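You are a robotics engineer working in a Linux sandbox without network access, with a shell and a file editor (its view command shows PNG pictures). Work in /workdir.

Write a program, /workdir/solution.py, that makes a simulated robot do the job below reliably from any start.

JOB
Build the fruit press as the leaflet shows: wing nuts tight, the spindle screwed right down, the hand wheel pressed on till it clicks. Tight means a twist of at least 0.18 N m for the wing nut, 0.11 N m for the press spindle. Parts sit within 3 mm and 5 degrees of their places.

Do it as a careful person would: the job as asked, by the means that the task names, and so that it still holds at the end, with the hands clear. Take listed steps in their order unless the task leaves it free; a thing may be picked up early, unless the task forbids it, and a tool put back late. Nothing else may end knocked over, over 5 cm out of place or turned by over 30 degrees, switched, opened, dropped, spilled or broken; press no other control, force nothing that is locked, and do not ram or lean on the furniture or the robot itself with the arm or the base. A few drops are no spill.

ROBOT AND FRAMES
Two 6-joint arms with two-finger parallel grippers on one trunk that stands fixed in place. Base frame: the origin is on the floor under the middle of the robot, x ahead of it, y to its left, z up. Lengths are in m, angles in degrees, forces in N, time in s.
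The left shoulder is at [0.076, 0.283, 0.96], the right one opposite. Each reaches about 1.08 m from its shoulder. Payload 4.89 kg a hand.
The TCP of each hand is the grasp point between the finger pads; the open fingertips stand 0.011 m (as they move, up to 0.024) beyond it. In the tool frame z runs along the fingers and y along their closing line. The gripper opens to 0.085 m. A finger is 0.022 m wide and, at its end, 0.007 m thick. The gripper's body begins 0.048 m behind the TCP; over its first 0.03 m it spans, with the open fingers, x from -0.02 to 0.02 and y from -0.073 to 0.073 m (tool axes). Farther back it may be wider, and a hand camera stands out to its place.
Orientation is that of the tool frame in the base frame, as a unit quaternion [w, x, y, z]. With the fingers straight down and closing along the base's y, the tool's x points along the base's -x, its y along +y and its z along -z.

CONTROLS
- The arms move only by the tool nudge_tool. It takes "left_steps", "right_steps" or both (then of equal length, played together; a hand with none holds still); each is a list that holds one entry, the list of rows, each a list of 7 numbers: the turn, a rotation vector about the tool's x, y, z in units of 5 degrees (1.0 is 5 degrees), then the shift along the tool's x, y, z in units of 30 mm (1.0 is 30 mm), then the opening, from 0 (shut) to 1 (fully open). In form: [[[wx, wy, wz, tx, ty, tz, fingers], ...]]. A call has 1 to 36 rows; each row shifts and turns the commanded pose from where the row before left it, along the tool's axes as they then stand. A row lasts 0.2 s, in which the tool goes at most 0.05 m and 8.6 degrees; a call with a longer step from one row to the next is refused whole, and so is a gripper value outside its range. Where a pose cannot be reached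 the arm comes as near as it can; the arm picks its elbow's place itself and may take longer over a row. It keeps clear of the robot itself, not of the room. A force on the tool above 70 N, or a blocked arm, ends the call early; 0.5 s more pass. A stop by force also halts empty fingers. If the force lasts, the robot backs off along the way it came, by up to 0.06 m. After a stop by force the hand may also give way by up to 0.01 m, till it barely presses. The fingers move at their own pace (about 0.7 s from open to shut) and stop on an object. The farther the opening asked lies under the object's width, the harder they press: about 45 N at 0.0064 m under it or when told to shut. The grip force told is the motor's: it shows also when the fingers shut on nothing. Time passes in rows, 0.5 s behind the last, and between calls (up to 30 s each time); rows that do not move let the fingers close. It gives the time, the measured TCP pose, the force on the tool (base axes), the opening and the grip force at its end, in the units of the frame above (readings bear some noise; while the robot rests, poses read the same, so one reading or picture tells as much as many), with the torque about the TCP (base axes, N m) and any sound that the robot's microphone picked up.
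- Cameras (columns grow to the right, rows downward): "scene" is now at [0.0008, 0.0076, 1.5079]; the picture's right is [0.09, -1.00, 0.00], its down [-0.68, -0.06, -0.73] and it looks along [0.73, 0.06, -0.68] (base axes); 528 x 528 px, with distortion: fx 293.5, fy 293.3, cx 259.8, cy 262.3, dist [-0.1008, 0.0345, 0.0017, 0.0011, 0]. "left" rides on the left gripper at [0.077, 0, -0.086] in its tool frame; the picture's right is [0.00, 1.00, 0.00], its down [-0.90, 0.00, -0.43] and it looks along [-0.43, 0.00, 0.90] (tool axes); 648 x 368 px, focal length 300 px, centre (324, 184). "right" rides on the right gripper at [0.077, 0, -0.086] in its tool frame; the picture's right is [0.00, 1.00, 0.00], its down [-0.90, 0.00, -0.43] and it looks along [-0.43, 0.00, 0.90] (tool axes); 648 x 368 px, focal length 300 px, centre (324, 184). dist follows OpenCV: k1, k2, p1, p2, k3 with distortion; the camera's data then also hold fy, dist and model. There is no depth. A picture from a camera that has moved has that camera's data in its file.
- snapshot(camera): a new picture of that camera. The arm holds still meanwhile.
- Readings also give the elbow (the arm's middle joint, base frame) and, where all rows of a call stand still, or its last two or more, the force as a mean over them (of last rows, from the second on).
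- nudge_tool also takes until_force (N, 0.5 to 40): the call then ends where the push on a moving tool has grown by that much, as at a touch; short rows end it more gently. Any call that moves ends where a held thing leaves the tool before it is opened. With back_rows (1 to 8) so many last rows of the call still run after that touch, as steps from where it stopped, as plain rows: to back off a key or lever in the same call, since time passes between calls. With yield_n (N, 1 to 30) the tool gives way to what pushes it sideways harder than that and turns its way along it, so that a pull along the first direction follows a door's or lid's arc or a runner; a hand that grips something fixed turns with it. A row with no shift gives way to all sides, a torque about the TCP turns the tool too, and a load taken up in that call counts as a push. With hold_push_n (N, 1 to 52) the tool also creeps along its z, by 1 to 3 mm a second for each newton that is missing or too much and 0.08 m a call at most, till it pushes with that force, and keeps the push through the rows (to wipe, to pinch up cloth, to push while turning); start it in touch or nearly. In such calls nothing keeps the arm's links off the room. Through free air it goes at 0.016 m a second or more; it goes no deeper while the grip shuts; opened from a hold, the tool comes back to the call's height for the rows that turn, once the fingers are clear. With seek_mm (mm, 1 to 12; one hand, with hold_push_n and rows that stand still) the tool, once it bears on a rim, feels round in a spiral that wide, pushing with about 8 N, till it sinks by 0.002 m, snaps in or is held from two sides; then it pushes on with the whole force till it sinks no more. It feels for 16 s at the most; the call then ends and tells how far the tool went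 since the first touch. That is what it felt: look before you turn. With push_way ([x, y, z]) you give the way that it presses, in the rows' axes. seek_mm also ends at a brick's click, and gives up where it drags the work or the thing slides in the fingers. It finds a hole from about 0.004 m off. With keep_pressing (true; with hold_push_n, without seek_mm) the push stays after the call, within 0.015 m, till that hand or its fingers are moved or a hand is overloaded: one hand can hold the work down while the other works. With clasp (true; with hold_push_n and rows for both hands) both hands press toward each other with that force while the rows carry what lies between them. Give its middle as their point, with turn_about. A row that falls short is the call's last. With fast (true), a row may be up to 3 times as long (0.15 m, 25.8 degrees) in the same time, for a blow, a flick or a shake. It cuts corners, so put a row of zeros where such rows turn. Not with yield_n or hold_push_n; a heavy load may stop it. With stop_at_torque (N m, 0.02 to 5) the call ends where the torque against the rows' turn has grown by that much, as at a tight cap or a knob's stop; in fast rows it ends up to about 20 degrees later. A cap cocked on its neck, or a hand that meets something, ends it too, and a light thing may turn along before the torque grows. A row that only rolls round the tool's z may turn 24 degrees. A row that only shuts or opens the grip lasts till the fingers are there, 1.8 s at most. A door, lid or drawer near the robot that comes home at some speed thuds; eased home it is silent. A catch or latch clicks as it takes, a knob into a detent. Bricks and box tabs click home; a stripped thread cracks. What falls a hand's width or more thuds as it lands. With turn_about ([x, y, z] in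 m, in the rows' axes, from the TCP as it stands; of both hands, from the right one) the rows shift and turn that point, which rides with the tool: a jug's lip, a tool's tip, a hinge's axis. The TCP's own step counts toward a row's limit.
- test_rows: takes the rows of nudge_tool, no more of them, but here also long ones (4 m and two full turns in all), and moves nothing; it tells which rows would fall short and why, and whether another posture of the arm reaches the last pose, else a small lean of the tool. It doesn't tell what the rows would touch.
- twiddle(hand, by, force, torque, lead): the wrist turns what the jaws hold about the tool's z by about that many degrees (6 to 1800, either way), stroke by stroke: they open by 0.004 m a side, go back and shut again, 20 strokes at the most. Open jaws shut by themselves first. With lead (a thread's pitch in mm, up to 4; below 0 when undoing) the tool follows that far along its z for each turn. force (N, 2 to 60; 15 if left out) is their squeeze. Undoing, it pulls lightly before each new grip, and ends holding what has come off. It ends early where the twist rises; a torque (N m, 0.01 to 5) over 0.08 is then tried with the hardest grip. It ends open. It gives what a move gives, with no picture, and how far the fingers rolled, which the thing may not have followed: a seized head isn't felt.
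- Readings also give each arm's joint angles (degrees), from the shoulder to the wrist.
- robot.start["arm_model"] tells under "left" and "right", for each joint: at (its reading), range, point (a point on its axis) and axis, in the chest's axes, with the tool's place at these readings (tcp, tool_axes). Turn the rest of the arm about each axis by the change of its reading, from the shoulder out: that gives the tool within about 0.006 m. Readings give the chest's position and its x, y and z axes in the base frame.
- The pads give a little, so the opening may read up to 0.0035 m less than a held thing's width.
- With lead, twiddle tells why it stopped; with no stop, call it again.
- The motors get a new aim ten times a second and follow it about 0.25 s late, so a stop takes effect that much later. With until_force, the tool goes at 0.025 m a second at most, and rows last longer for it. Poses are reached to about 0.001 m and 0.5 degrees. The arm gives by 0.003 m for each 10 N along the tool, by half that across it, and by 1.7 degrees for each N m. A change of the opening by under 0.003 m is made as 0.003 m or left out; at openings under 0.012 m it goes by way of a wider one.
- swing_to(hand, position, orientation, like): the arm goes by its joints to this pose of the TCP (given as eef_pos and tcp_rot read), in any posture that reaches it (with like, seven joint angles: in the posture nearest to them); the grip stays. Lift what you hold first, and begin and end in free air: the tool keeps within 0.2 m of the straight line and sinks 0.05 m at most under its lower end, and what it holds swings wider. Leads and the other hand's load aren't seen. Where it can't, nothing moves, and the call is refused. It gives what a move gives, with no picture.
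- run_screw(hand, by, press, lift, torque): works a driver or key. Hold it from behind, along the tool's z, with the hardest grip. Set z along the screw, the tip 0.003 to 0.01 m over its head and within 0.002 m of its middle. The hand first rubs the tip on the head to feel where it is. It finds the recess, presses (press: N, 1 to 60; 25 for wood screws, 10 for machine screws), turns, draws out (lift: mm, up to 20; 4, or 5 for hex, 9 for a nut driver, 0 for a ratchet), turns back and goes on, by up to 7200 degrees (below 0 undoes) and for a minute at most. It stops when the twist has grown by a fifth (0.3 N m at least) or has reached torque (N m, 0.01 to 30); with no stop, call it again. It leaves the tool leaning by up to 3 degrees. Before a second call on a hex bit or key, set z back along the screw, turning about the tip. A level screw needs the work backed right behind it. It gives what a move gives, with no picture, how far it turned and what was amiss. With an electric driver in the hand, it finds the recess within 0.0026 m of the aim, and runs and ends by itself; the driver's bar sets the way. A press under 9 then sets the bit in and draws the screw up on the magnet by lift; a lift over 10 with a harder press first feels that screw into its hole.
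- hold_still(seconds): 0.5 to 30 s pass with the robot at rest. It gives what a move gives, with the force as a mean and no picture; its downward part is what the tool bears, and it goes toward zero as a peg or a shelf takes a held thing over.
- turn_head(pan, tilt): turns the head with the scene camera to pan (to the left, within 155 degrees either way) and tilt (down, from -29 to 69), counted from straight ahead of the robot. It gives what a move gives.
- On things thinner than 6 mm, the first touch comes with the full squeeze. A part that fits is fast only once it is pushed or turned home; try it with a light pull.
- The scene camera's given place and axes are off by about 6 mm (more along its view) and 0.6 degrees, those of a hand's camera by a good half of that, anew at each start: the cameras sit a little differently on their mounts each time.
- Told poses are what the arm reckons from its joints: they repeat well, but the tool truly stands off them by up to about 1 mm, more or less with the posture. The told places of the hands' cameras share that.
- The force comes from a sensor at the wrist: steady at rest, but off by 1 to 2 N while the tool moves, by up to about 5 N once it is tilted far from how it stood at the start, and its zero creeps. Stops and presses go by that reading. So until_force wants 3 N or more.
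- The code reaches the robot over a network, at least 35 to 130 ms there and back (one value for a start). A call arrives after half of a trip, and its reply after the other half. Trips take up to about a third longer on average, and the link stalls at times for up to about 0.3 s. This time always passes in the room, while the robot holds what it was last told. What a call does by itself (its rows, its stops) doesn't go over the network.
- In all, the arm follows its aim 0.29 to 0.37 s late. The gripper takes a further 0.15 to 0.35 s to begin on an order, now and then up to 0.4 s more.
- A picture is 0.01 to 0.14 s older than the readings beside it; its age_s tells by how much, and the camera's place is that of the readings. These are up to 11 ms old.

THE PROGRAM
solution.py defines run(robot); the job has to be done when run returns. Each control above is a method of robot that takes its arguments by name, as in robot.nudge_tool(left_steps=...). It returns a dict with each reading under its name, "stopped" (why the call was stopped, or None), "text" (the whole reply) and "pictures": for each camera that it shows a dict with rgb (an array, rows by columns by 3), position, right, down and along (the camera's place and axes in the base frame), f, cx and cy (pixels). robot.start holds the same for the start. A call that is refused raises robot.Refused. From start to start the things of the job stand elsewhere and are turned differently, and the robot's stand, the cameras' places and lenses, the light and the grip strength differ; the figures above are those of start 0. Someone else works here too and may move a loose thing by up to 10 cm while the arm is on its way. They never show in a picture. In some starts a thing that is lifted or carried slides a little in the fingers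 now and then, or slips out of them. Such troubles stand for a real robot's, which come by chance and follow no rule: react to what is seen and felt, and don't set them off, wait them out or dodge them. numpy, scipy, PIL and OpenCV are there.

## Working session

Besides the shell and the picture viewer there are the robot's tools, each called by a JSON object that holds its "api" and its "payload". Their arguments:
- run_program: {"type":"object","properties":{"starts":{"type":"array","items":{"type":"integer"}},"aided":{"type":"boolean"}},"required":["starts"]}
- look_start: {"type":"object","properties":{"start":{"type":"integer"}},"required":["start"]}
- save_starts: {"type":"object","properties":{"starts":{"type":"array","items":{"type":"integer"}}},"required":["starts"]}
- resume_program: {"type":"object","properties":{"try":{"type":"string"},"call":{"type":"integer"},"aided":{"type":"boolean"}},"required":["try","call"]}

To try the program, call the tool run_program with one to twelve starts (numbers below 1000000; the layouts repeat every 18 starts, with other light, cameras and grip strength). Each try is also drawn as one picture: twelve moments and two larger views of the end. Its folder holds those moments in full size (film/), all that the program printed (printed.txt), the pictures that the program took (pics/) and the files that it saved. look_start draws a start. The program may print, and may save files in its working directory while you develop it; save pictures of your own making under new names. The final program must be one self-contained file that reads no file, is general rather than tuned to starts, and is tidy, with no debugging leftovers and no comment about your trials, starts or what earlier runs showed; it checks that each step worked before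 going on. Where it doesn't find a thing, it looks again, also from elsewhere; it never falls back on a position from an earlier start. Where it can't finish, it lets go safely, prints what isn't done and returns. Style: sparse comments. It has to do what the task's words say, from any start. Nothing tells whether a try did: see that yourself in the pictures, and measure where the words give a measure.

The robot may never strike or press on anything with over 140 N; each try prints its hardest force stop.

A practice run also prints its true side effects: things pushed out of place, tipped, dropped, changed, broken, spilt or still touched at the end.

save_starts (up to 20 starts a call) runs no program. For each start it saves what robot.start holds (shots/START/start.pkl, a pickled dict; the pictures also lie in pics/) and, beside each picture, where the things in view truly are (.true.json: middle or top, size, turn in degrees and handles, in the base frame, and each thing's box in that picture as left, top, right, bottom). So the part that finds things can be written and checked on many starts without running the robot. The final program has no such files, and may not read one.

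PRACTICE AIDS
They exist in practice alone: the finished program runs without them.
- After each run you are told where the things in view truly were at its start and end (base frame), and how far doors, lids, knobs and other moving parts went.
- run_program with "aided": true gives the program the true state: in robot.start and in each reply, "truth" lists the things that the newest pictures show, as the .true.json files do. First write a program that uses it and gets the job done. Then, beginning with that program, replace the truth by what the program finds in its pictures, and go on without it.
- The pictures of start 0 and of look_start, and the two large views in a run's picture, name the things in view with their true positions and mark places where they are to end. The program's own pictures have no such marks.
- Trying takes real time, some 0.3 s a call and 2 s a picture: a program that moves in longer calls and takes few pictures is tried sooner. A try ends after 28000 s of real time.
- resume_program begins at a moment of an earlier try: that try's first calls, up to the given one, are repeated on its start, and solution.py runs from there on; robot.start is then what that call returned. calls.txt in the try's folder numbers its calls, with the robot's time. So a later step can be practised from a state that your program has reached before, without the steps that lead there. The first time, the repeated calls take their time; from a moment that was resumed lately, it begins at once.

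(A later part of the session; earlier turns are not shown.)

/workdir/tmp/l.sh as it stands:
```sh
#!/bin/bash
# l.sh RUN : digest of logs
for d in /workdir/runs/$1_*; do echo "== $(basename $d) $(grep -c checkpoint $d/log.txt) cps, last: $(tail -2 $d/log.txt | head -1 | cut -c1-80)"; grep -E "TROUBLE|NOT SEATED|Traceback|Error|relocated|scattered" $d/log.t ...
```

{"api": "run_program", "payload": {"starts": [0,1,2,3,4,5,7,8], "aided": true}}

```text
start 0: the program ran to its end; ended at 2496 s after 991 calls; force stops 0; side effects: none; picture: runs/023_start0/film.png
truly, at the start (base frame, m): press base middle [0.836, 0.062, 0.834], turned -91.0 degrees; oak stave middle [0.781, 0.48, 0.797], turned -97.0 degrees; oak stave middle [0.774, 0.427, 0.797], turned -97.0 degrees; oak stave middle [0.791, 0.556, 0.787], turned -167.0 degrees; oak stave middle [0.729, 0.17, 0.756], turned -110.0 degrees; oak stave middle [0.706, 0.251, 0.787], turned -67.0 degrees; oak stave middle [0.67, 0.515, 0.787], turned 159.0 degrees; oak stave middle [0.729, 0.562, 0.787], turned 48.0 degrees; oak stave middle [0.832, 0.366, 0.797], turned -97.0 degrees; oak stave middle [0.677, 0.308, 0.787], turned 12.0 degrees; oak stave middle [0.833, 0.231, 0.797], turned -121.0 degrees; pulp strainer middle [0.73, -0.165, 0.785], turned 54.0 degrees; top hoop middle [0.935, 0.398, 0.76], turned -97.0 degrees; pressing plate middle [0.747, -0.31, 0.787], turned -175.0 degrees; crossbar middle [0.932, -0.219, 0.776], turned -88.0 degrees; spacer tube middle [0.884, 0.269, 0.802], turned -97.0 degrees
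truly, at the end (base frame, m): press base middle [0.833, 0.065, 0.834], turned -90.0 degrees; oak stave middle [0.827, 0.006, 0.826], turned 162.0 degrees; oak stave middle [0.864, 0.124, 0.825], turned 162.0 degrees; oak stave middle [0.796, 0.028, 0.825], turned 126.0 degrees; oak stave middle [0.784, 0.065, 0.825], turned 90.0 degrees; oak stave middle [0.896, 0.03, 0.826], turned -126.0 degrees; oak stave middle [0.826, 0.124, 0.825], turned -162.0 degrees; oak stave middle [0.794, 0.102, 0.826], turned 54.0 degrees; oak stave middle [0.895, 0.101, 0.826], turned -54.0 degrees; oak stave middle [0.865, 0.007, 0.826], turned -162.0 degrees; oak stave middle [0.907, 0.066, 0.826], turned -90.0 degrees; pulp strainer middle [0.846, 0.065, 0.813], turned 69.0 degrees; top hoop middle [0.843, 0.067, 0.869], turned -125.0 degrees; pressing plate middle [0.847, 0.064, 0.851], turned 52.0 degrees; crossbar middle [0.846, 0.065, 0.911], turned -90.0 degrees; spacer tube middle [0.845, -0.043, 0.844], turned -37.0 degrees
Stopped: no wing nut was found.
Not done: wing nut, spindle, hand wheel

start 1: the program ran to its end; ended at 2259 s after 922 calls; force stops 1, the hardest at 80 N; side effects: none; picture: runs/023_start1/film.png
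truly, at the start (base frame, m): press base middle [0.76, 0.22, 0.834], turned -90.0 degrees; oak stave middle [0.714, 0.619, 0.797], turned -91.0 degrees; oak stave middle [0.713, 0.566, 0.797], turned -91.0 degrees; oak stave middle [0.745, 0.535, 0.797], turned -59.0 degrees; oak stave middle [0.659, 0.436, 0.787], turned -138.0 degrees; oak stave middle [0.689, 0.324, 0.745], turned 9.0 degrees; oak stave middle [0.839, 0.696, 0.787], turned -16.0 degrees; oak stave middle [0.615, 0.526, 0.745], turned -64.0 degrees; oak stave middle [0.777, 0.512, 0.797], turned -91.0 degrees; oak stave middle [0.618, 0.331, 0.787], turned 32.0 degrees; oak stave middle [0.619, 0.255, 0.787], turned 159.0 degrees; pulp strainer middle [0.705, -0.041, 0.785], turned -88.0 degrees; top hoop middle [0.876, 0.555, 0.76], turned -91.0 degrees; pressing plate middle [0.683, -0.263, 0.785], turned 15.0 degrees; crossbar middle [0.892, -0.104, 0.776], turned -88.0 degrees; spacer tube middle [0.841, 0.421, 0.802], turned -91.0 degrees
truly, at the end (base frame, m): press base middle [0.76, 0.22, 0.834], turned -90.0 degrees; oak stave middle [0.753, 0.279, 0.825], turned -162.0 degrees; oak stave middle [0.753, 0.161, 0.825], turned 162.0 degrees; oak stave middle [0.792, 0.161, 0.825], turned 18.0 degrees; oak stave middle [0.822, 0.256, 0.825], turned 126.0 degrees; oak stave middle [0.722, 0.256, 0.825], turned -125.0 degrees; oak stave middle [0.722, 0.184, 0.825], turned -54.0 degrees; oak stave middle [0.711, 0.22, 0.825], turned 90.0 degrees; oak stave middle [0.791, 0.279, 0.825], turned 162.0 degrees; oak stave middle [0.823, 0.183, 0.825], turned 54.0 degrees; pulp strainer middle [0.772, 0.219, 0.813], turned -87.0 degrees; top hoop middle [0.773, 0.219, 0.869], turned -106.0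 degrees; pressing plate middle [0.771, 0.219, 0.851], turned -90.0 degrees; crossbar middle [0.773, 0.221, 0.911], turned -90.0 degrees; spacer tube middle [0.772, 0.112, 0.844], turned -127.0 degrees; spacer tube middle [0.772, 0.329, 0.844], turned -112.0 degrees
The press is built.

start 2: the program ran to its end; ended at 2096 s after 834 calls; force stops 0; side effects: none; picture: runs/023_start2/film.png
truly, at the start (base frame, m): press base middle [0.825, 0.16, 0.834], turned -88.0 degrees; oak stave middle [0.755, 0.582, 0.797], turned -88.0 degrees; oak stave middle [0.757, 0.529, 0.797], turned -88.0 degrees; oak stave middle [0.792, 0.514, 0.797], turned -93.0 degrees; oak stave middle [0.733, 0.395, 0.797], turned -111.0 degrees; oak stave middle [0.802, 0.355, 0.797], turned 56.0 degrees; oak stave middle [0.827, 0.63, 0.787], turned -19.0 degrees; oak stave middle [0.769, 0.666, 0.787], turned 114.0 degrees; oak stave middle [0.824, 0.479, 0.797], turned -88.0 degrees; oak stave middle [0.984, 0.284, 0.745], turned 17.0 degrees; oak stave middle [0.672, 0.165, 0.787], turned 79.0 degrees; pulp strainer middle [0.759, -0.096, 0.785], turned -95.0 degrees; top hoop middle [0.92, 0.528, 0.76], turned -88.0 degrees; pressing plate middle [0.706, -0.334, 0.782], turned 77.0 degrees; crossbar middle [0.937, -0.183, 0.776], turned -95.0 degrees; spacer tube middle [0.893, 0.392, 0.802], turned -88.0 degrees
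truly, at the end (base frame, m): press base middle [0.825, 0.161, 0.834], turned -88.0 degrees; oak stave middle [0.817, 0.219, 0.825], turned -160.0 degrees; oak stave middle [0.821, 0.102, 0.825], turned 164.0 degrees; oak stave middle [0.855, 0.22, 0.825], turned 164.0 degrees; oak stave middle [0.887, 0.199, 0.825], turned 128.0 degrees; oak stave middle [0.789, 0.123, 0.825], turned -52.0 degrees; oak stave middle [0.786, 0.196, 0.825], turned 56.0 degrees; oak stave middle [0.776, 0.159, 0.825], turned 92.0 degrees; oak stave middle [0.889, 0.126, 0.825], turned -124.0 degrees; pulp strainer middle [0.838, 0.161, 0.813], turned -94.0 degrees; top hoop middle [0.838, 0.16, 0.869], turned -115.0 degrees; pressing plate middle [0.836, 0.162, 0.851], turned 20.0 degrees; crossbar middle [0.838, 0.162, 0.911], turned -88.0 degrees; spacer tube middle [0.841, 0.053, 0.844], turned -6.0 degrees; spacer tube middle [0.834, 0.27, 0.844], turned -86.0 degrees; wing nut middle [0.841, 0.053, 0.925], turned 29.0 degrees
The press is built.

start 3: the program ran to its end; ended at 1961 s after 763 calls; force stops 0; side effects: none; picture: runs/023_start3/film.png
truly, at the start (base frame, m): press base middle [0.777, 0.107, 0.834], turned -93.0 degrees; oak stave middle [0.709, 0.531, 0.797], turned -91.0 degrees; oak stave middle [0.708, 0.478, 0.797], turned -91.0 degrees; oak stave middle [0.757, 0.592, 0.787], turned 131.0 degrees; oak stave middle [0.619, 0.14, 0.787], turned 78.0 degrees; oak stave middle [0.617, 0.361, 0.787], turned -99.0 degrees; oak stave middle [0.648, 0.532, 0.787], turned -91.0 degrees; oak stave middle [0.687, 0.604, 0.787], turned -125.0 degrees; oak stave middle [0.772, 0.424, 0.797], turned -91.0 degrees; oak stave middle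 [0.686, 0.237, 0.745], turned 157.0 degrees; oak stave middle [0.94, 0.293, 0.797], turned 150.0 degrees; pulp strainer middle [0.659, -0.118, 0.785], turned 5.0 degrees; top hoop middle [0.871, 0.467, 0.76], turned -91.0 degrees; pressing plate middle [0.702, -0.361, 0.783], turned -17.0 degrees; crossbar middle [0.892, -0.185, 0.776], turned -87.0 degrees; spacer tube middle [0.835, 0.333, 0.802], turned -91.0 degrees
truly, at the end (base frame, m): press base middle [0.777, 0.107, 0.834], turned -93.0 degrees; oak stave middle [0.766, 0.048, 0.825], turned 159.0 degrees; oak stave middle [0.811, 0.164, 0.825], turned 159.0 degrees; oak stave middle [0.737, 0.072, 0.825], turned 123.0 degrees; oak stave middle [0.837, 0.067, 0.825], turned -129.0 degrees; oak stave middle [0.773, 0.166, 0.825], turned -165.0 degrees; oak stave middle [0.741, 0.145, 0.825], turned -129.0 degrees; oak stave middle [0.841, 0.139, 0.825], turned 123.0 degrees; oak stave middle [0.727, 0.109, 0.825], turned 87.0 degrees; pulp strainer middle [0.79, 0.106, 0.813], turned 1.0 degrees; top hoop middle [0.789, 0.106, 0.869], turned -123.0 degrees; pressing plate middle [0.789, 0.105, 0.851], turned -126.0 degrees; crossbar middle [0.789, 0.105, 0.911], turned -93.0 degrees; spacer tube middle [0.783, -0.001, 0.844], turned -99.0 degrees; spacer tube middle [0.795, 0.214, 0.844], turned -93.0 degrees; wing nut middle [0.795, 0.214, 0.925], turned 161.0 degrees
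The press is built.

start 4: the program ran to its end; ended at 2076 s after 828 calls; force stops 3, the hardest at 94 N; side effects: none; picture: runs/023_start4/film.png
truly, at the start (base frame, m): press base middle [0.75, 0.203, 0.834], turned -93.0 degrees; oak stave middle [0.695, 0.631, 0.797], turned -90.0 degrees; oak stave middle [0.695, 0.578, 0.797], turned -90.0 degrees; oak stave middle [0.848, 0.326, 0.756], turned -4.0 degrees; oak stave middle [0.927, 0.354, 0.787], turned 107.0 degrees; oak stave middle [0.637, 0.499, 0.787], turned -7.0 degrees; oak stave middle [0.76, 0.525, 0.797], turned -90.0 degrees; oak stave middle [0.78, 0.373, 0.787], turned 45.0 degrees; oak stave middle [0.733, 0.424, 0.797], turned 126.0 degrees; pulp strainer middle [0.701, -0.012, 0.785], turned -92.0 degrees; top hoop middle [0.858, 0.57, 0.76], turned -90.0 degrees; pressing plate middle [0.649, -0.164, 0.787], turned -80.0 degrees; crossbar middle [0.884, -0.088, 0.776], turned -92.0 degrees; spacer tube middle [0.825, 0.435, 0.802], turned -90.0 degrees; spacer tube middle [0.895, 0.435, 0.802], turned -90.0 degrees; wing nut middle [0.789, 0.015, 0.76], turned -92.0 degrees
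truly, at the end (base frame, m): press base middle [0.75, 0.198, 0.834], turned -92.0 degrees; oak stave middle [0.745, 0.258, 0.825], turned -163.0 degrees; oak stave middle [0.742, 0.14, 0.825], turned 160.0 degrees; oak stave middle [0.714, 0.236, 0.825], turned 52.0 degrees; oak stave middle [0.701, 0.2, 0.825], turned -91.0 degrees; oak stave middle [0.812, 0.16, 0.825], turned -128.0 degrees; oak stave middle [0.784, 0.257, 0.825], turned -19.0 degrees; oak stave middle [0.712, 0.163, 0.825], turned 124.0 degrees; oak stave middle [0.825, 0.197, 0.825], turned -92.0 degrees; oak stave middle [0.814, 0.233, 0.825], turned 124.0 degrees; pulp strainer middle [0.761, 0.199, 0.813], turned -92.0 degrees; top hoop middle [0.764, 0.198, 0.869], turned -106.0 degrees; pressing plate middle [0.763, 0.198, 0.851], turned -52.0 degrees; crossbar middle [0.763, 0.199, 0.911], turned -92.0 degrees; spacer tube middle [0.76, 0.091, 0.844], turned -131.0 degrees; spacer tube middle [0.766, 0.307, 0.844], turned -116.0 degrees
Stopped: no wing nut was found.
Not done: wing nut, wing nut, spindle, hand wheel

start 5: the program ran to its end; ended at 1159 s after 481 calls; force stops 0; side effects: none; picture: runs/023_start5/film.png
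truly, at the start (base frame, m): press base middle [0.812, 0.076, 0.834], turned -90.0 degrees; oak stave middle [0.761, 0.493, 0.797], turned -92.0 degrees; oak stave middle [0.759, 0.44, 0.797], turned -92.0 degrees; oak stave middle [0.839, 0.561, 0.787], turned -41.0 degrees; oak stave middle [0.95, 0.22, 0.787], turned -179.0 degrees; oak stave middle [0.975, 0.307, 0.755], turned -130.0 degrees; oak stave middle [0.756, 0.551, 0.787], turned 175.0 degrees; oak stave middle [0.682, 0.359, 0.787], turned -141.0 degrees; oak stave middle [0.822, 0.384, 0.797], turned -92.0 degrees; oak stave middle [0.848, 0.274, 0.797], turned -107.0 degrees; oak stave middle [1.021, 0.088, 0.787], turned 112.0 degrees; pulp strainer middle [0.747, -0.148, 0.785], turned -25.0 degrees; top hoop middle [0.921, 0.425, 0.76], turned -92.0 degrees; pressing plate middle [0.722, -0.386, 0.785], turned 45.0 degrees; crossbar middle [0.94, -0.235, 0.776], turned -90.0 degrees; spacer tube middle [0.883, 0.292, 0.802], turned -92.0 degrees
truly, at the end (base frame, m): press base middle [0.812, 0.076, 0.834], turned -90.0 degrees; oak stave middle [0.843, 0.135, 0.825], turned 162.0 degrees; oak stave middle [0.843, 0.017, 0.825], turned -162.0 degrees; oak stave middle [0.805, 0.135, 0.825], turned 19.0 degrees; oak stave middle [0.774, 0.04, 0.825], turned 126.0 degrees; oak stave middle [0.983, 0.304, 0.755], turned -111.0 degrees; oak stave middle [0.805, 0.017, 0.825], turned 162.0 degrees; oak stave middle [0.874, 0.112, 0.825], turned 126.0 degrees; oak stave middle [0.874, 0.039, 0.825], turned -126.0 degrees; oak stave middle [0.886, 0.076, 0.825], turned -90.0 degrees; oak stave middle [0.774, 0.112, 0.826], turned -126.0 degrees; pulp strainer middle [0.823, 0.076, 0.813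], turned -11.0 degrees; top hoop middle [0.921, 0.425, 0.76], turned -92.0 degrees; pressing plate middle [0.722, -0.386, 0.785], turned 45.0 degrees; crossbar middle [0.94, -0.235, 0.776], turned -90.0 degrees; spacer tube middle [0.883, 0.292, 0.802], turned -92.0 degrees
Stopped: no way to grip the stave was found.
Not done: stave, plate, hoop, spacer tube, spacer tube, crossbar, wing nut, wing nut, spindle, hand wheel

start 7: the program ran to its end; ended at 2182 s after 853 calls; force stops 0; side effects: none; picture: runs/023_start7/film.png
truly, at the start (base frame, m): press base middle [0.803, 0.122, 0.834], turned -90.0 degrees; oak stave middle [0.757, 0.53, 0.797], turned -91.0 degrees; oak stave middle [0.755, 0.477, 0.797], turned -91.0 degrees; oak stave middle [0.886, 0.586, 0.787], turned -105.0 degrees; oak stave middle [0.684, 0.369, 0.787], turned 82.0 degrees; oak stave middle [1.019, 0.233, 0.787], turned 24.0 degrees; oak stave middle [0.671, 0.529, 0.787], turned -111.0 degrees; oak stave middle [0.67, 0.425, 0.787], turned -67.0 degrees; oak stave middle [0.819, 0.423, 0.797], turned -91.0 degrees; oak stave middle [0.922, 0.23, 0.756], turned 0.0 degrees; oak stave middle [0.683, 0.279, 0.787], turned -43.0 degrees; pulp strainer middle [0.735, -0.126, 0.785], turned 179.0 degrees; top hoop middle [0.918, 0.465, 0.76], turned -91.0 degrees; pressing plate middle [0.729, -0.289, 0.787], turned -124.0 degrees; crossbar middle [0.936, -0.219, 0.776], turned -87.0 degrees; spacer tube middle [0.882, 0.331, 0.802], turned -91.0 degrees
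truly, at the end (base frame, m): press base middle [0.803, 0.122, 0.834], turned -90.0 degrees; oak stave middle [0.796, 0.063, 0.825], turned 162.0 degrees; oak stave middle [0.766, 0.085, 0.825], turned 126.0 degrees; oak stave middle [0.866, 0.086, 0.825], turned 55.0 degrees; oak stave middle [0.765, 0.158, 0.825], turned -125.0 degrees; oak stave middle [0.796, 0.181, 0.825], turned -162.0 degrees; oak stave middle [0.865, 0.159, 0.825], turned 127.0 degrees; oak stave middle [0.754, 0.122, 0.825], turned 91.0 degrees; pulp strainer middle [0.815, 0.122, 0.813], turned -180.0 degrees; top hoop middle [0.815, 0.121, 0.869], turned -121.0 degrees; pressing plate middle [0.815, 0.121, 0.851], turned 161.0 degrees; crossbar middle [0.816, 0.123, 0.911], turned -90.0 degrees; spacer tube middle [0.817, 0.013, 0.844], turned 10.0 degrees; spacer tube middle [0.815, 0.23, 0.844], turned -91.0 degrees; wing nut middle [0.816, 0.014, 0.925], turned 173.0 degrees; wing nut middle [0.815, 0.23, 0.925], turned 157.0 degrees
The press is built.

start 8: the program ran to its end; ended at 1798 s after 708 calls; force stops 0; side effects: none; picture: runs/023_start8/film.png
truly, at the start (base frame, m): press base middle [0.81, 0.17, 0.834], turned -90.0 degrees; oak stave middle [0.745, 0.581, 0.797], turned -90.0 degrees; oak stave middle [0.745, 0.528, 0.797], turned -90.0 degrees; oak stave middle [0.71, 0.626, 0.787], turned -123.0 degrees; oak stave middle [0.805, 0.33, 0.787], turned -170.0 degrees; oak stave middle [0.859, 0.33, 0.787], turned 174.0 degrees; oak stave middle [0.851, 0.628, 0.787], turned 139.0 degrees; oak stave middle [0.9, 0.628, 0.787], turned -154.0 degrees; oak stave middle [0.81, 0.475, 0.797], turned -90.0 degrees; oak stave middle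 [0.712, 0.352, 0.797], turned -151.0 degrees; oak stave middle [0.974, 0.3, 0.787], turned -44.0 degrees; pulp strainer middle [0.725, -0.043, 0.785], turned 64.0 degrees; top hoop middle [0.908, 0.52, 0.76], turned -90.0 degrees; pressing plate middle [0.707, -0.213, 0.787], turned -91.0 degrees; crossbar middle [0.934, -0.139, 0.776], turned -90.0 degrees; spacer tube middle [0.875, 0.385, 0.802], turned -90.0 degrees
truly, at the end (base frame, m): press base middle [0.81, 0.17, 0.834], turned -90.0 degrees; oak stave middle [0.873, 0.206, 0.825], turned 126.0 degrees; oak stave middle [0.804, 0.112, 0.825], turned 162.0 degrees; oak stave middle [0.761, 0.17, 0.825], turned 90.0 degrees; oak stave middle [0.772, 0.134, 0.825], turned 126.0 degrees; oak stave middle [0.842, 0.229, 0.825], turned 162.0 degrees; oak stave middle [0.803, 0.229, 0.825], turned -162.0 degrees; oak stave middle [0.873, 0.134, 0.825], turned -126.0 degrees; oak stave middle [0.773, 0.207, 0.825], turned -126.0 degrees; pulp strainer middle [0.823, 0.17, 0.813], turned 63.0 degrees; top hoop middle [0.823, 0.17, 0.869], turned -105.0 degrees; pressing plate middle [0.823, 0.17, 0.851], turned -76.0 degrees; crossbar middle [0.823, 0.169, 0.911], turned -90.0 degrees; spacer tube middle [0.823, 0.062, 0.844], turned -105.0 degrees; spacer tube middle [0.823, 0.279, 0.844], turned -90.0 degrees; wing nut middle [0.823, 0.062, 0.925], turned 135.0 degrees
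The press is built.
```

```bash
cd /workdir; awk 'NR%6==1' tmp/top.log | cut -c1-150; tmp/l.sh 023 130 40 | grep -v scattered
```

```text
18:07:10 1151 process_a+:5.0 rcu_preem+:5.0 kdamond.0:5.0 kthreadd:0.0 pool_work+:0.0 kworker/R+:0.0 
18:19:12 1902 process_a+:0.0 kthreadd:0.0 pool_work+:0.0 kworker/R+:0.0 kworker/R+:0.0 kworker/R+:0.0 
18:31:13 1694 python3.13:5.0 process_a+:0.0 kthreadd:0.0 pool_work+:0.0 kworker/R+:0.0 kworker/R+:0.0 
18:43:14 1697 process_a+:0.0 kthreadd:0.0 pool_work+:0.0 kworker/R+:0.0 kworker/R+:0.0 kworker/R+:0.0 
18:55:16 1592 python3.13:102.8 process_a+:0.0 kthreadd:0.0 pool_work+:0.0 kworker/R+:0.0 kworker/R+:0.0 
== 023_start0 18 cps, last: 2458 #984    trim left [ 0.74  1.3  -1.23] [ 0.01 -0.26 -0.23]
865 #339 TROUBLE Mishap('the fingers met something on their way to the plate')
1445 #597 TROUBLE Mishap('the wing nut was not gripped')
1515 #630 TROUBLE Mishap('the wing nut was not gripped')
1607 #675 TROUBLE Mishap('the wing nut slipped')
1611 #677 TROUBLE Mishap('the wing nut slipped')
== 023_start1 21 cps, last: 2252 #920 checkpoint 20 --------------------
850 #348 TROUBLE Mishap('the stave was not gripped')
== 023_start2 21 cps, last: 2096 #834    trim left [-0.3 -0.4 -1.1] [-0.03  0.11  0.03]
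841 #336 TROUBLE Mishap('the fingers met something on their way to the stave')
== 023_start3 21 cps, last: 1961 #763    trim left [0.9 0.1 0.7] [-0.03  0.11 -0.08]
800 #315 TROUBLE Mishap('the stave was not gripped')
== 023_start4 17 cps, last: 2048 #825    trim left [0.14 0.2  1.07] [-0.18 -0.19 -0.21]
826 #343 TROUBLE Mishap('the stave was not gripped')
1443 #601 TROUBLE Mishap('the wing nut is not seen on its thread')
1596 #660 NOT SEATED wing nut
== 023_start5 11 cps, last: 1159 #481    trim left [-0.1 -2.2  0.3] [0.11 0.03 0.17]
760 #308 TROUBLE Mishap('the stave was not gripped')
843 #343 TROUBLE Mishap('no way to grip the stave was found')
922 #377 TROUBLE Mishap('no way to grip the stave was found')
999 #411 TROUBLE Mishap('no way to grip the stave was found')
1074 #445 TROUBLE Mishap('no way to grip the stave was found')
== 023_start7 21 cps, last: 2174 #851 checkpoint 20 --------------------
796 #318 TROUBLE Mishap('the stave did not go in')
827 #329 TROUBLE Mishap('the stave is not where it was')
== 023_start8 21 cps, last: 1798 #708    trim left [-0.7 -0.5  1.5] [0.03 0.36 0.14]
```

```bash
cd /workdir; ls; ls runs | tail -20; wc -l src/*; cat tmp/l.sh
```

```text
dev
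pics
runs
shots
solution.py
src
start0
tmp
021_start2
021_start3
021_start4
021_start5
021_start6
021_start7
021_start8
021_start9
022_start12
022_start6
022_start8
022_start9
023_start0
023_start1
023_start2
023_start3
023_start4
023_start5
023_start7
023_start8
   70 src/00_head.py
  185 src/10_solids.py
  187 src/20_vision.py
  180 src/30_parts.py
  197 src/40_find.py
  161 src/50_arm.py
  246 src/60_cell.py
  378 src/65_handle.py
  283 src/70_job.py
 1887 total
#!/bin/bash
# l.sh RUN : digest of logs
for d in /workdir/runs/$1_*; do echo "== $(basename $d) $(grep -c checkpoint $d/log.txt) cps, last: $(tail -2 $d/log.txt | head -1 | cut -c1-80)"; grep -E "TROUBLE|NOT SEATED|Traceback|Error|relocated|scattered" $d/log.txt | cut -c1-${2:-150} | head -${3:-12}; done
```

```bash
cd /workdir; cat src/00_head.py src/10_solids.py src/20_vision.py
```

```text
import copy
import functools
import itertools
import math

import cv2
import numpy as np
from scipy.spatial.transform import Rotation

X, Y, Z = np.eye(3)
MM = 0.001


def unit(v):
    v = np.asarray(v, float)
    return v / np.maximum(np.linalg.norm(v, axis=-1, keepdims=True), 1e-12)


def turn(axis, degrees):
    return Rotation.from_rotvec(unit(axis) * np.radians(degrees)).as_matrix()


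def pose(p=(0, 0, 0), R=np.eye(3)):
    T = np.eye(4)
    T[:3, :3], T[:3, 3] = R, p
    return T


def inv(T):
    return pose(-T[:3, :3].T @ T[:3, 3], T[:3, :3].T)


def apply(T, points):
    return np.asarray(points, float) @ T[:3, :3].T + T[:3, 3]


def shifted(T, by):
    return pose(T[:3, 3] + by, T[:3, :3])


def rotvec(R):
    return Rotation.from_matrix(R).as_rotvec()


def from_rotvec(w):
    return Rotation.from_rotvec(w).as_matrix()


def angle(a, b):
    return np.degrees(np.arccos(np.clip(unit(a) @ unit(b), -1, 1)))


def heading(v):
    return np.degrees(np.arctan2(v[1], v[0]))


def gap(A, B):
    return np.linalg.norm(A[:3, 3] - B[:3, 3])


def twist(A, B):
    return np.degrees(np.linalg.norm(rotvec(A[:3, :3].T @ B[:3, :3])))


def align(a, b):
    """The smallest rotation that takes direction a to direction b."""
    axis = np.cross(a, b)
    if np.linalg.norm(axis) < 1e-9:
        axis = np.cross(a, X if abs(a[0]) < 0.9 else Y)
    return turn(axis, angle(a, b))


# ---------------------------------------------------------------- solids and edge models

class Solids:
    """Boxes and hollow cylinders. A row: centre, axes, half sizes, bore radius (-1 for a box)."""

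    def __init__(self, rows=()):
        self.rows = np.array(rows, float).reshape(-1, 16)
        self.c, self.half, self.bore = self.rows[:, :3], self.rows[:, 12:15], self.rows[:, 15]
        self.R = self.rows[:, 3:12].reshape(-1, 3, 3)
        self.radius = np.linalg.norm(self.half, axis=1)
        extent = (np.abs(self.R) @ self.half[..., None])[..., 0]
        self.lo, self.hi = self.c - extent, self.c + extent

    def __add__(self, other):
        return Solids(np.vstack([self.rows, other.rows]))

    def moved(self, T):
        return Solids(np.c_[apply(T, self.c), (T[:3, :3] @ self.R).reshape(-1, 9), self.half, self.bore])

    def near(self, p, reach):
        return Solids(self.rows[self.distances(np.reshape(p, (1, 3)))[:, 0] < reach])

    def local(self, points):
        return (points[None] - self.c[:, None]) @ self.R

    def distances(self, points):
        q = np.abs(self.local(points))
        d = q - self.half[:, None]
        k = self.bore >= 0
        r = np.hypot(q[k, :, 0], q[k, :, 1])
        bore = self.bore[k, None]
        d[k, :, 0] = np.maximum(r - self.half[k, None, 0], np.where(bore > 0, bore - r, -1))
        d[k, :, 1] = -1
        return np.linalg.norm(np.maximum(d, 0), axis=2) + np.minimum(d.max(2), 0)

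    def distance(self, points):
        return self.distances(points).min(0, initial=1.0)

    def room(self, points, enough):
        """The least distance to the points, as far as it is less than enough."""
        close = ((self.lo < points.max(0) + enough) & (self.hi > points.min(0) - enough)).all(1)
        if not close.any():
            return enough
        points = points[points[:, 2] < self.hi[close, 2].max() + enough]
        return Solids(self.rows[close]).distances(points).min(initial=enough)

    def skin(self, step):
        """Points on the surfaces, at most about a step apart."""
        points = []
        for c, R, half, bore in zip(self.c, self.R, self.half, self.bore):
            xs, ys, zs = (np.linspace(-h, h, int(2 * h / step) + 2) for h in half)
            if bore < 0:
                q = np.array(list(itertools.product(xs, ys, zs)))
                q = q[(np.abs(q) > half - 1e-9).any(1)]
            else:
                a = np.linspace(0, 2 * np.pi, max(8, int(6.3 * half[0] / step)), endpoint=False)
                rings = [(half[0], z) for z in zs] + [(r, z) for z in zs[[0, -1]] for r in np.arange(bore, half[0], step)]
                q = np.vstack([np.c_[r * np.cos(a), r * np.sin(a), z + 0 * a] for r, z in rings])
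            points.append(c + q @ R.T)
        return np.vstack(points)

    def hide(self, eye, points, slack=1.2 * MM):
        """Which of the points are hidden from the eye."""
        if not len(points) or not len(self.rows):
            return np.zeros(len(points), bool)
        rays = points - eye
        length = np.linalg.norm(rays, axis=1)
        rays = rays / length[:, None]
        to = self.c - eye
        along = to @ rays.T
        close = (to ** 2).sum(1)[:, None] - along ** 2 < self.radius[:, None] ** 2
        i, j = np.nonzero(close & (along - self.radius[:, None] < length))
        o = np.einsum('nk,nkl->nl', -to[i], self.R[i])
        d = np.einsum('nk,nkl->nl', rays[j], self.R[i])
        d = np.where(np.abs(d) < 1e-9, 1e-9, d)
        half, bore = self.half[i] - 0.1 * MM, self.bore[i]
        a, b = (-half - o) / d, (half - o) / d
        enter = np.maximum(np.minimum(a, b).max(1), 0.01)
        leave = np.minimum(np.maximum(a, b).min(1), length[j] - slack)
        dd = (d[:, :2] ** 2).sum(1)
        mid = -(o[:, :2] * d[:, :2]).sum(1) / dd
        miss = (o[:, :2] ** 2).sum(1) - mid ** 2 * dd
        outer = np.where(bore >= 0, np.sqrt(np.maximum(half[:, 0] ** 2 - miss, 0) / dd), np.inf)
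        inner = np.where(bore > 0, np.sqrt(np.maximum((bore + 0.1 * MM) ** 2 - miss, 0) / dd), 0)
        enter, leave = np.maximum(enter, mid - outer), np.minimum(leave, mid + outer)
        hit = (leave > enter) & ((enter < mid - inner) | (leave > mid + inner))
        return np.bincount(j[hit], minlength=len(points)) > 0


class Shape:
    """A part's solids and the edges that pictures show of it; lengths are given in mm."""

    def __init__(self, step=2.5):
        self.step = step
        self.solids = Solids()
        self.edges = np.zeros((0, 9))
        self.outlines = []

    def _add(self, points, tangents, bright):
        rows = np.c_[points * MM, np.broadcast_to(tangents, points.shape), np.broadcast_to(bright, points.shape)]
        self.edges = np.vstack([self.edges, rows])
        return self

    def line(self, a, b, bright=(0, 0, 0)):
        a, b = np.array(a, float), np.array(b, float)
        length = np.linalg.norm(b - a)
        n = max(2, int(round(length / self.step)))
        margin = min(1.5 / length, 0.3)
        return self._add(a + np.linspace(margin, 1 - margin, n)[:, None] * (b - a), unit(b - a), bright)

    def path(self, corners):
        for a, b in zip(corners, corners[1:]):
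            self.line(a, b)
        return self

    def circle(self, r, z, at=(0, 0), bright=0, arc=(0, 360)):
        n = max(12, int(np.radians(arc[1] - arc[0]) * r / self.step))
        a = np.radians(arc[0] + (np.arange(n) + 0.5) / n * (arc[1] - arc[0]))
        out = np.c_[np.cos(a), np.sin(a), 0 * a]
        return self._add(out * r + [*at, z], np.cross(Z, out), out * bright)

    def box(self, lo, hi, R=np.eye(3), edges=True):
        lo, hi = np.array(lo, float), np.array(hi, float)
        self.solids += Solids([[*R @ (lo + hi) / 2 * MM, *R.ravel(), *np.abs(hi - lo) / 2 * MM, -1]])
        for a in itertools.product((0, 1), repeat=3) if edges else ():
            for k in np.nonzero(np.array(a) == 0)[0]:
                self.line(R @ np.where(a, hi, lo), R @ np.where(a + np.eye(3)[k], hi, lo))
        return self

    def cylinder(self, r, z0, z1, bore=0, at=(0, 0), R=np.eye(3), rims=True, sides=True):
        centre = R @ [*at, (z0 + z1) / 2] * MM
        self.solids += Solids([[*centre, *R.ravel(), r * MM, r * MM, (z1 - z0) / 2 * MM, bore * MM]])
        for z in (z0, z1) if rims else ():
            for radius in (r, bore) if bore else (r,):
                self.circle(radius, z, at)
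        if sides:
            heights = np.linspace(z0 + 1.5, z1 - 1.5, max(2, int((z1 - z0) / self.step)))
            self.outlines.append((np.array(at) * MM, r * MM, heights * MM))
        return self

    def beam(self, a, b, half_x, half_width):
        """A solid bar between two points of the y-z plane."""
        a, b = np.array([0, *a], float), np.array([0, *b], float)
        R = np.c_[X, np.cross(unit(b - a), X), unit(b - a)]
        margin = np.array([half_x, half_width, half_width * 0.6])
        return self.box(a @ R - margin, b @ R + margin, R, edges=False)

    def samples(self, eye):
        """Edge points, tangents and brighter sides as seen from an eye in the part's frame."""
        rows = [self.edges]
        for at, r, heights in self.outlines:
            to = eye[:2] - at
            far = np.linalg.norm(to)
            for side in (-1, 1) if far > 1.3 * r else ():
                a = np.arctan2(to[1], to[0]) + side * np.arccos(r / far)
                row = np.array([at[0] + r * np.cos(a), at[1] + r * np.sin(a), 0, 0, 0, 1, 0, 0, 0])
                rows.append(row + heights[:, None] * np.eye(9)[2])
        rows = np.vstack(rows)
        return rows[~self.solids.hide(eye, rows[:, :3])]


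def fingertip(width):
    """How far the fingertips stand beyond the TCP at this opening."""
    return np.sqrt(0.0575 ** 2 - (width / 2 - 0.0057) ** 2) - 0.033


@functools.cache
def hand_model(width_mm):
    """The hand's solids in the tool frame, and points on the pads and on the rest of it."""
    w, t = width_mm / 2, fingertip(width_mm * MM) / MM
    pads, links, body = Shape(), Shape(), Shape()
    for k in (-1, 1):
        pads.box((-11, k * w, t - 38), (11, k * (w + 7.5), t), edges=False)
        pads.box((-7.5, k * (w + 7), t - 38), (7.5, k * (w + 13), t - 6), edges=False)
        links.beam((k * (w + 7), t - 44), (k * 13, -62), 19.5, 6)
        links.beam((k * (w + 7), t - 45), (k * (w + 26), t - 48), 13.5, 6)
        links.beam((k * (w + 26), t - 47), (k * (56 + w / 6), -66 - w / 2.2), 13.5, 7)
    links.box((-16, -24, -60), (16, 24, -48), edges=False)
    body.box((-19.5, -54, -92), (19.5, 54, -58), edges=False)
    body.cylinder(39, -295, -99)
    camera = Shape().box((64, -15, -116), (101, 15, -83), edges=False).box((37, -7, -126), (64, 7, -104), edges=False)
    rest = np.vstack([links.solids.skin(8 * MM), (body.solids + camera.solids).skin(13 * MM)])
    return pads.solids + links.solids + body.solids, pads.solids.skin(5 * MM), rest


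# ---------------------------------------------------------------- pictures

FINE = np.float32(128)


def sample(image, uv):
    values = cv2.remap(image, np.ascontiguousarray(uv, np.float32), None, cv2.INTER_LINEAR)
    return values / FINE if image.dtype == np.int16 else values


def packed(image):
    return np.clip(np.round(image * FINE), -32767, 32767).astype(np.int16)


def camera_axes(picture):
    return Rotation.from_matrix(np.c_[picture['right'], picture['down'], picture['along']]).as_matrix()


class Camera:
    """A hand camera; fix is its true pose relative to the told one."""

    def __init__(self):
        self.fix = np.eye(4)


class View:
    def __init__(self, picture, camera, told, tool, width):
        self.camera, self.told, self.tool = camera, told, tool
        self.f, self.centre = picture['f'], np.array([picture['cx'], picture['cy']]) - 0.5
        rgb = cv2.GaussianBlur(picture['rgb'].astype(np.float32), (0, 0), 0.7)
        self.rgb, self.size = np.round(rgb).astype(np.uint8), np.array(rgb.shape[1::-1])
        self.fresh = np.full(rgb.shape[:2], 255, np.uint8)
        self.fingers = hand_model(round(width / MM))[0].moved(tool)
        mix = np.array([[0.4, 0.45, 0.15], [0.8, -0.8, 0], [0.3, 0.3, -0.6]], np.float32)
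        channels = rgb @ mix.T
        channels[..., 1:] = cv2.GaussianBlur(channels[..., 1:], (0, 0), 0.7)
        level = np.sqrt(cv2.GaussianBlur(channels[..., 0], (0, 0), 4) + 15)[..., None]
        gx, gy = cv2.Scharr(channels, -1, 1, 0) / level, cv2.Scharr(channels, -1, 0, 1) / level
        grain = np.percentile(np.sqrt((gx ** 2 + gy ** 2).sum(2)), 25)
        self.gx, self.gy = packed(gx / (grain + 1)), packed(gy / (grain + 1))

    @property
    def T(self):
        return self.told @ self.camera.fix

    def ridges(self):
        """Thinned edges as the products of their normals' parts, and where the fingers leave the view free."""
        gx, gy = self.gx / FINE, self.gy / FINE
        a, b, c = ((p * q).sum(2) for p, q in ((gx, gx), (gx, gy), (gy, gy)))
        power = np.hypot(a - c, 2 * b)
        normal = cv2.merge(cv2.polarToCart(None, np.arctan2(2 * b, a - c) / 2))
        grid = np.dstack(np.meshgrid(*map(np.arange, self.size)))
        crest = (power >= sample(power, grid + normal)) & (power > sample(power, grid - normal))
        trust = crest * power / (power + 9)
        nx, ny = cv2.split(normal)
        ridges = cv2.GaussianBlur(np.dstack([nx * nx, nx * ny, ny * ny]) * trust[..., None] * 2.3, (0, 0), 1.0)
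        rays = np.dstack([(grid[::4, ::4] + 1.5 - self.centre) / self.f, np.ones(grid[::4, ::4].shape[:2])])
        hidden = self.fingers.hide(self.T[:3, 3], apply(self.T, rays.reshape(-1, 3))).reshape(rays.shape[:2])
        free = cv2.resize(cv2.erode(np.float32(~hidden), np.ones((3, 3))), tuple(self.size))
        return packed(np.dstack([ridges, free]))

    def project(self, points):
        q = apply(inv(self.T), points)
        return q[..., :2] / np.maximum(q[..., 2:], 1e-3) * self.f + self.centre

    def inside(self, uv, margin=4):
        return ((uv > margin) & (uv < self.size - 1 - margin)).all(-1)

    def sees(self, points, clutter):
        seen = self.inside(self.project(points))
        seen[seen] = ~(self.fingers + clutter).hide(self.T[:3, 3], points[seen])
        return seen

    def colours(self, points):
        return sample(self.rgb, self.project(points)[None])[0]

    def without(self, things):
        """This view with the edges of known things left out."""
        mask = np.full(self.size[::-1], 255, np.uint8)
        clutter = solids_of(things)
        for thing in things:
            rows = thing.part.shape.samples(apply(inv(thing.T), self.T[:3, 3]))
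            rows = rows[self.sees(apply(thing.T, rows[:, :3]), clutter)]
            ends = [self.project(apply(thing.T, rows[:, :3] + k * rows[:, 3:6] * thing.part.shape.step * MM)) for k in (-0.6, 0.6)]
            cv2.polylines(mask, np.round(np.stack(ends, 1)).astype(np.int32), False, 0, 3)
        view = copy.copy(self)
        view.fresh = cv2.GaussianBlur(mask, (0, 0), 0.8)
        return view

    def probe(self, shape, T, reach, clutter):
        """For each visible edge point of the part: the edge strength along its normal."""
        C = self.T
        rows = shape.samples(apply(inv(T), C[:3, 3]))
        rows = rows[self.sees(apply(T, rows[:, :3]), clutter)]
        points = apply(T, rows[:, :3])
        uv = self.project(points)
        tangent = self.project(points + rows[:, 3:6] @ T[:3, :3].T * MM) - uv
        keep = np.linalg.norm(tangent, axis=1) > 0.25 * self.f * MM / np.linalg.norm(points - C[:3, 3], axis=1)
        keep &= self.fresh[tuple(np.round(uv).astype(int).T[::-1])] > 127
        rows, points, uv, tangent = rows[keep], points[keep], uv[keep], unit(tangent[keep])
        if len(rows) < 3:
            return None
        normal = tangent[:, ::-1] * [-1, 1]
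        bright = np.sign(((self.project(points + rows[:, 6:] @ T[:3, :3].T * MM) - uv) * normal).sum(1))
        bright *= np.abs(rows[:, 6:]).sum(1) > 0
        offsets = np.arange(-reach, reach + 0.1, 0.5 if reach < 5 else 1)
        grid = uv[:, None] + offsets[:, None] * normal[:, None]
        gx, gy = (sum(sample(g, grid + k * tangent[:, None]) for k in (-1.2, 0, 1.2)) / 3
                  for g in (self.gx, self.gy))
        across = gx * normal[:, None, :1] + gy * normal[:, None, 1:]
        along = gx * tangent[:, None, :1] + gy * tangent[:, None, 1:]
        strength = np.sqrt(np.maximum((across ** 2).sum(2) - 2 * (along ** 2).sum(2), 0))
        strength *= across[..., 0] * bright[:, None] >= 0
        return points, normal, offsets, strength, np.abs(rows[:, 3:6]).argmax(1)

    def match(self, shape, T, reach, clutter):
        """Edge points, their normals, the offsets to the picture's edges in px, the trust in those, and their ways."""
        found = self.probe(shape, T, reach, clutter)
        if found is None:
            return None
        points, normal, offsets, s, ways = found
        peak = (s[:, 1:-1] > s[:, :-2]) & (s[:, 1:-1] >= s[:, 2:])
        trust = peak * s[:, 1:-1] ** 2 / (s[:, 1:-1] ** 2 + 9)
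        k = (trust * s[:, 1:-1] ** 0.3 * np.exp(-(offsets[1:-1] / reach) ** 2 * 1.5)).argmax(1)
        i = np.arange(len(k))
        a, b, c = s[i, k], s[i, k + 1], s[i, k + 2]
        fine = np.clip(0.5 * (c - a) / np.maximum(2 * b - a - c, 1e-6), -0.5, 0.5)
        return points, normal, offsets[k + 1] + fine * (offsets[1] - offsets[0]), trust[i, k], ways

    def slopes(self, points, normal):
        """The shift of points along the picture's normals (px) for each metre that they move."""
        C = self.T
        q = apply(inv(C), points)
        g = np.c_[normal, -(normal * q[:, :2]).sum(1) / q[:, 2]] * self.f / q[:, 2:]
        return g @ C[:3, :3].T


class Fit:
    """A fitted pose, and the shares of its edge points that lie on (score) and near (support) edges in the pictures."""

    def __init__(self, T, count=0, score=0.0, support=0.0):
        self.T, self.count, self.score, self.support = T, count, score, support


def fit(shape, T0, views, sigma, clutter=Solids(), reaches=(5, 3, 2, 2), pivot=(0, 0, 0), axes=np.eye(3), camera=None):
    """Fit a part's pose to the views. sigma: how far it may be off, in mm and degrees along the axes.
    With a camera, that camera's mounting is fitted as well."""
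    sigma = np.r_[np.array(sigma[:3]) * MM, np.radians(sigma[3:])]
    if camera:
        sigma = np.r_[sigma, [3 * MM] * 3, np.radians([0.35] * 3)]
    x = np.zeros(len(sigma))
    if camera:
        x[6:] = np.r_[camera.fix[:3, 3], rotvec(camera.fix[:3, :3])]
    T, about = T0, apply(T0, pivot)
    for reach in reaches:
        J, r, trust, ways = [], [], [], []
        for view in views:
            found = view.match(shape, T, reach, clutter)
            if found is None:
                continue
            points, normal, offset, weight, way = found
            g = view.slopes(points, normal)
            columns = [g @ axes, np.cross(points - apply(T, pivot), g) @ axes]
            if camera:
                C = view.T
                columns += [-g @ C[:3, :3], -np.cross(points - C[:3, 3], g) @ C[:3, :3]]
            J.append(np.hstack(columns))
            r.append(offset)
            trust.append(weight)
            ways.append(way)
        if not J:
            return Fit(T)
        J, r, trust, ways = map(np.concatenate, (J, r, trust, ways))
        step = np.zeros(len(x))
        for scale in np.geomspace(reach, max(0.5, reach / 6), 6):
            w = trust / (1 + ((r - J @ step) / scale) ** 2) ** 2
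            H = J.T @ (J * w[:, None]) + np.diag(sigma ** -2.0)
            step = np.linalg.solve(H, J.T @ (w * r) - x / sigma ** 2)
        x += step
        T = pose(about + axes @ x[:3], from_rotvec(axes @ x[3:6])) @ shifted(T0, -about)
        if camera:
            camera.fix = pose(x[6:9], from_rotvec(x[9:]))
    shares = (np.average(trust * np.exp(-((r - J @ step) / px) ** 2), weights=np.bincount(ways)[ways] ** -0.5) for px in (1, 2.2))
    return Fit(T, len(r), *shares)
```

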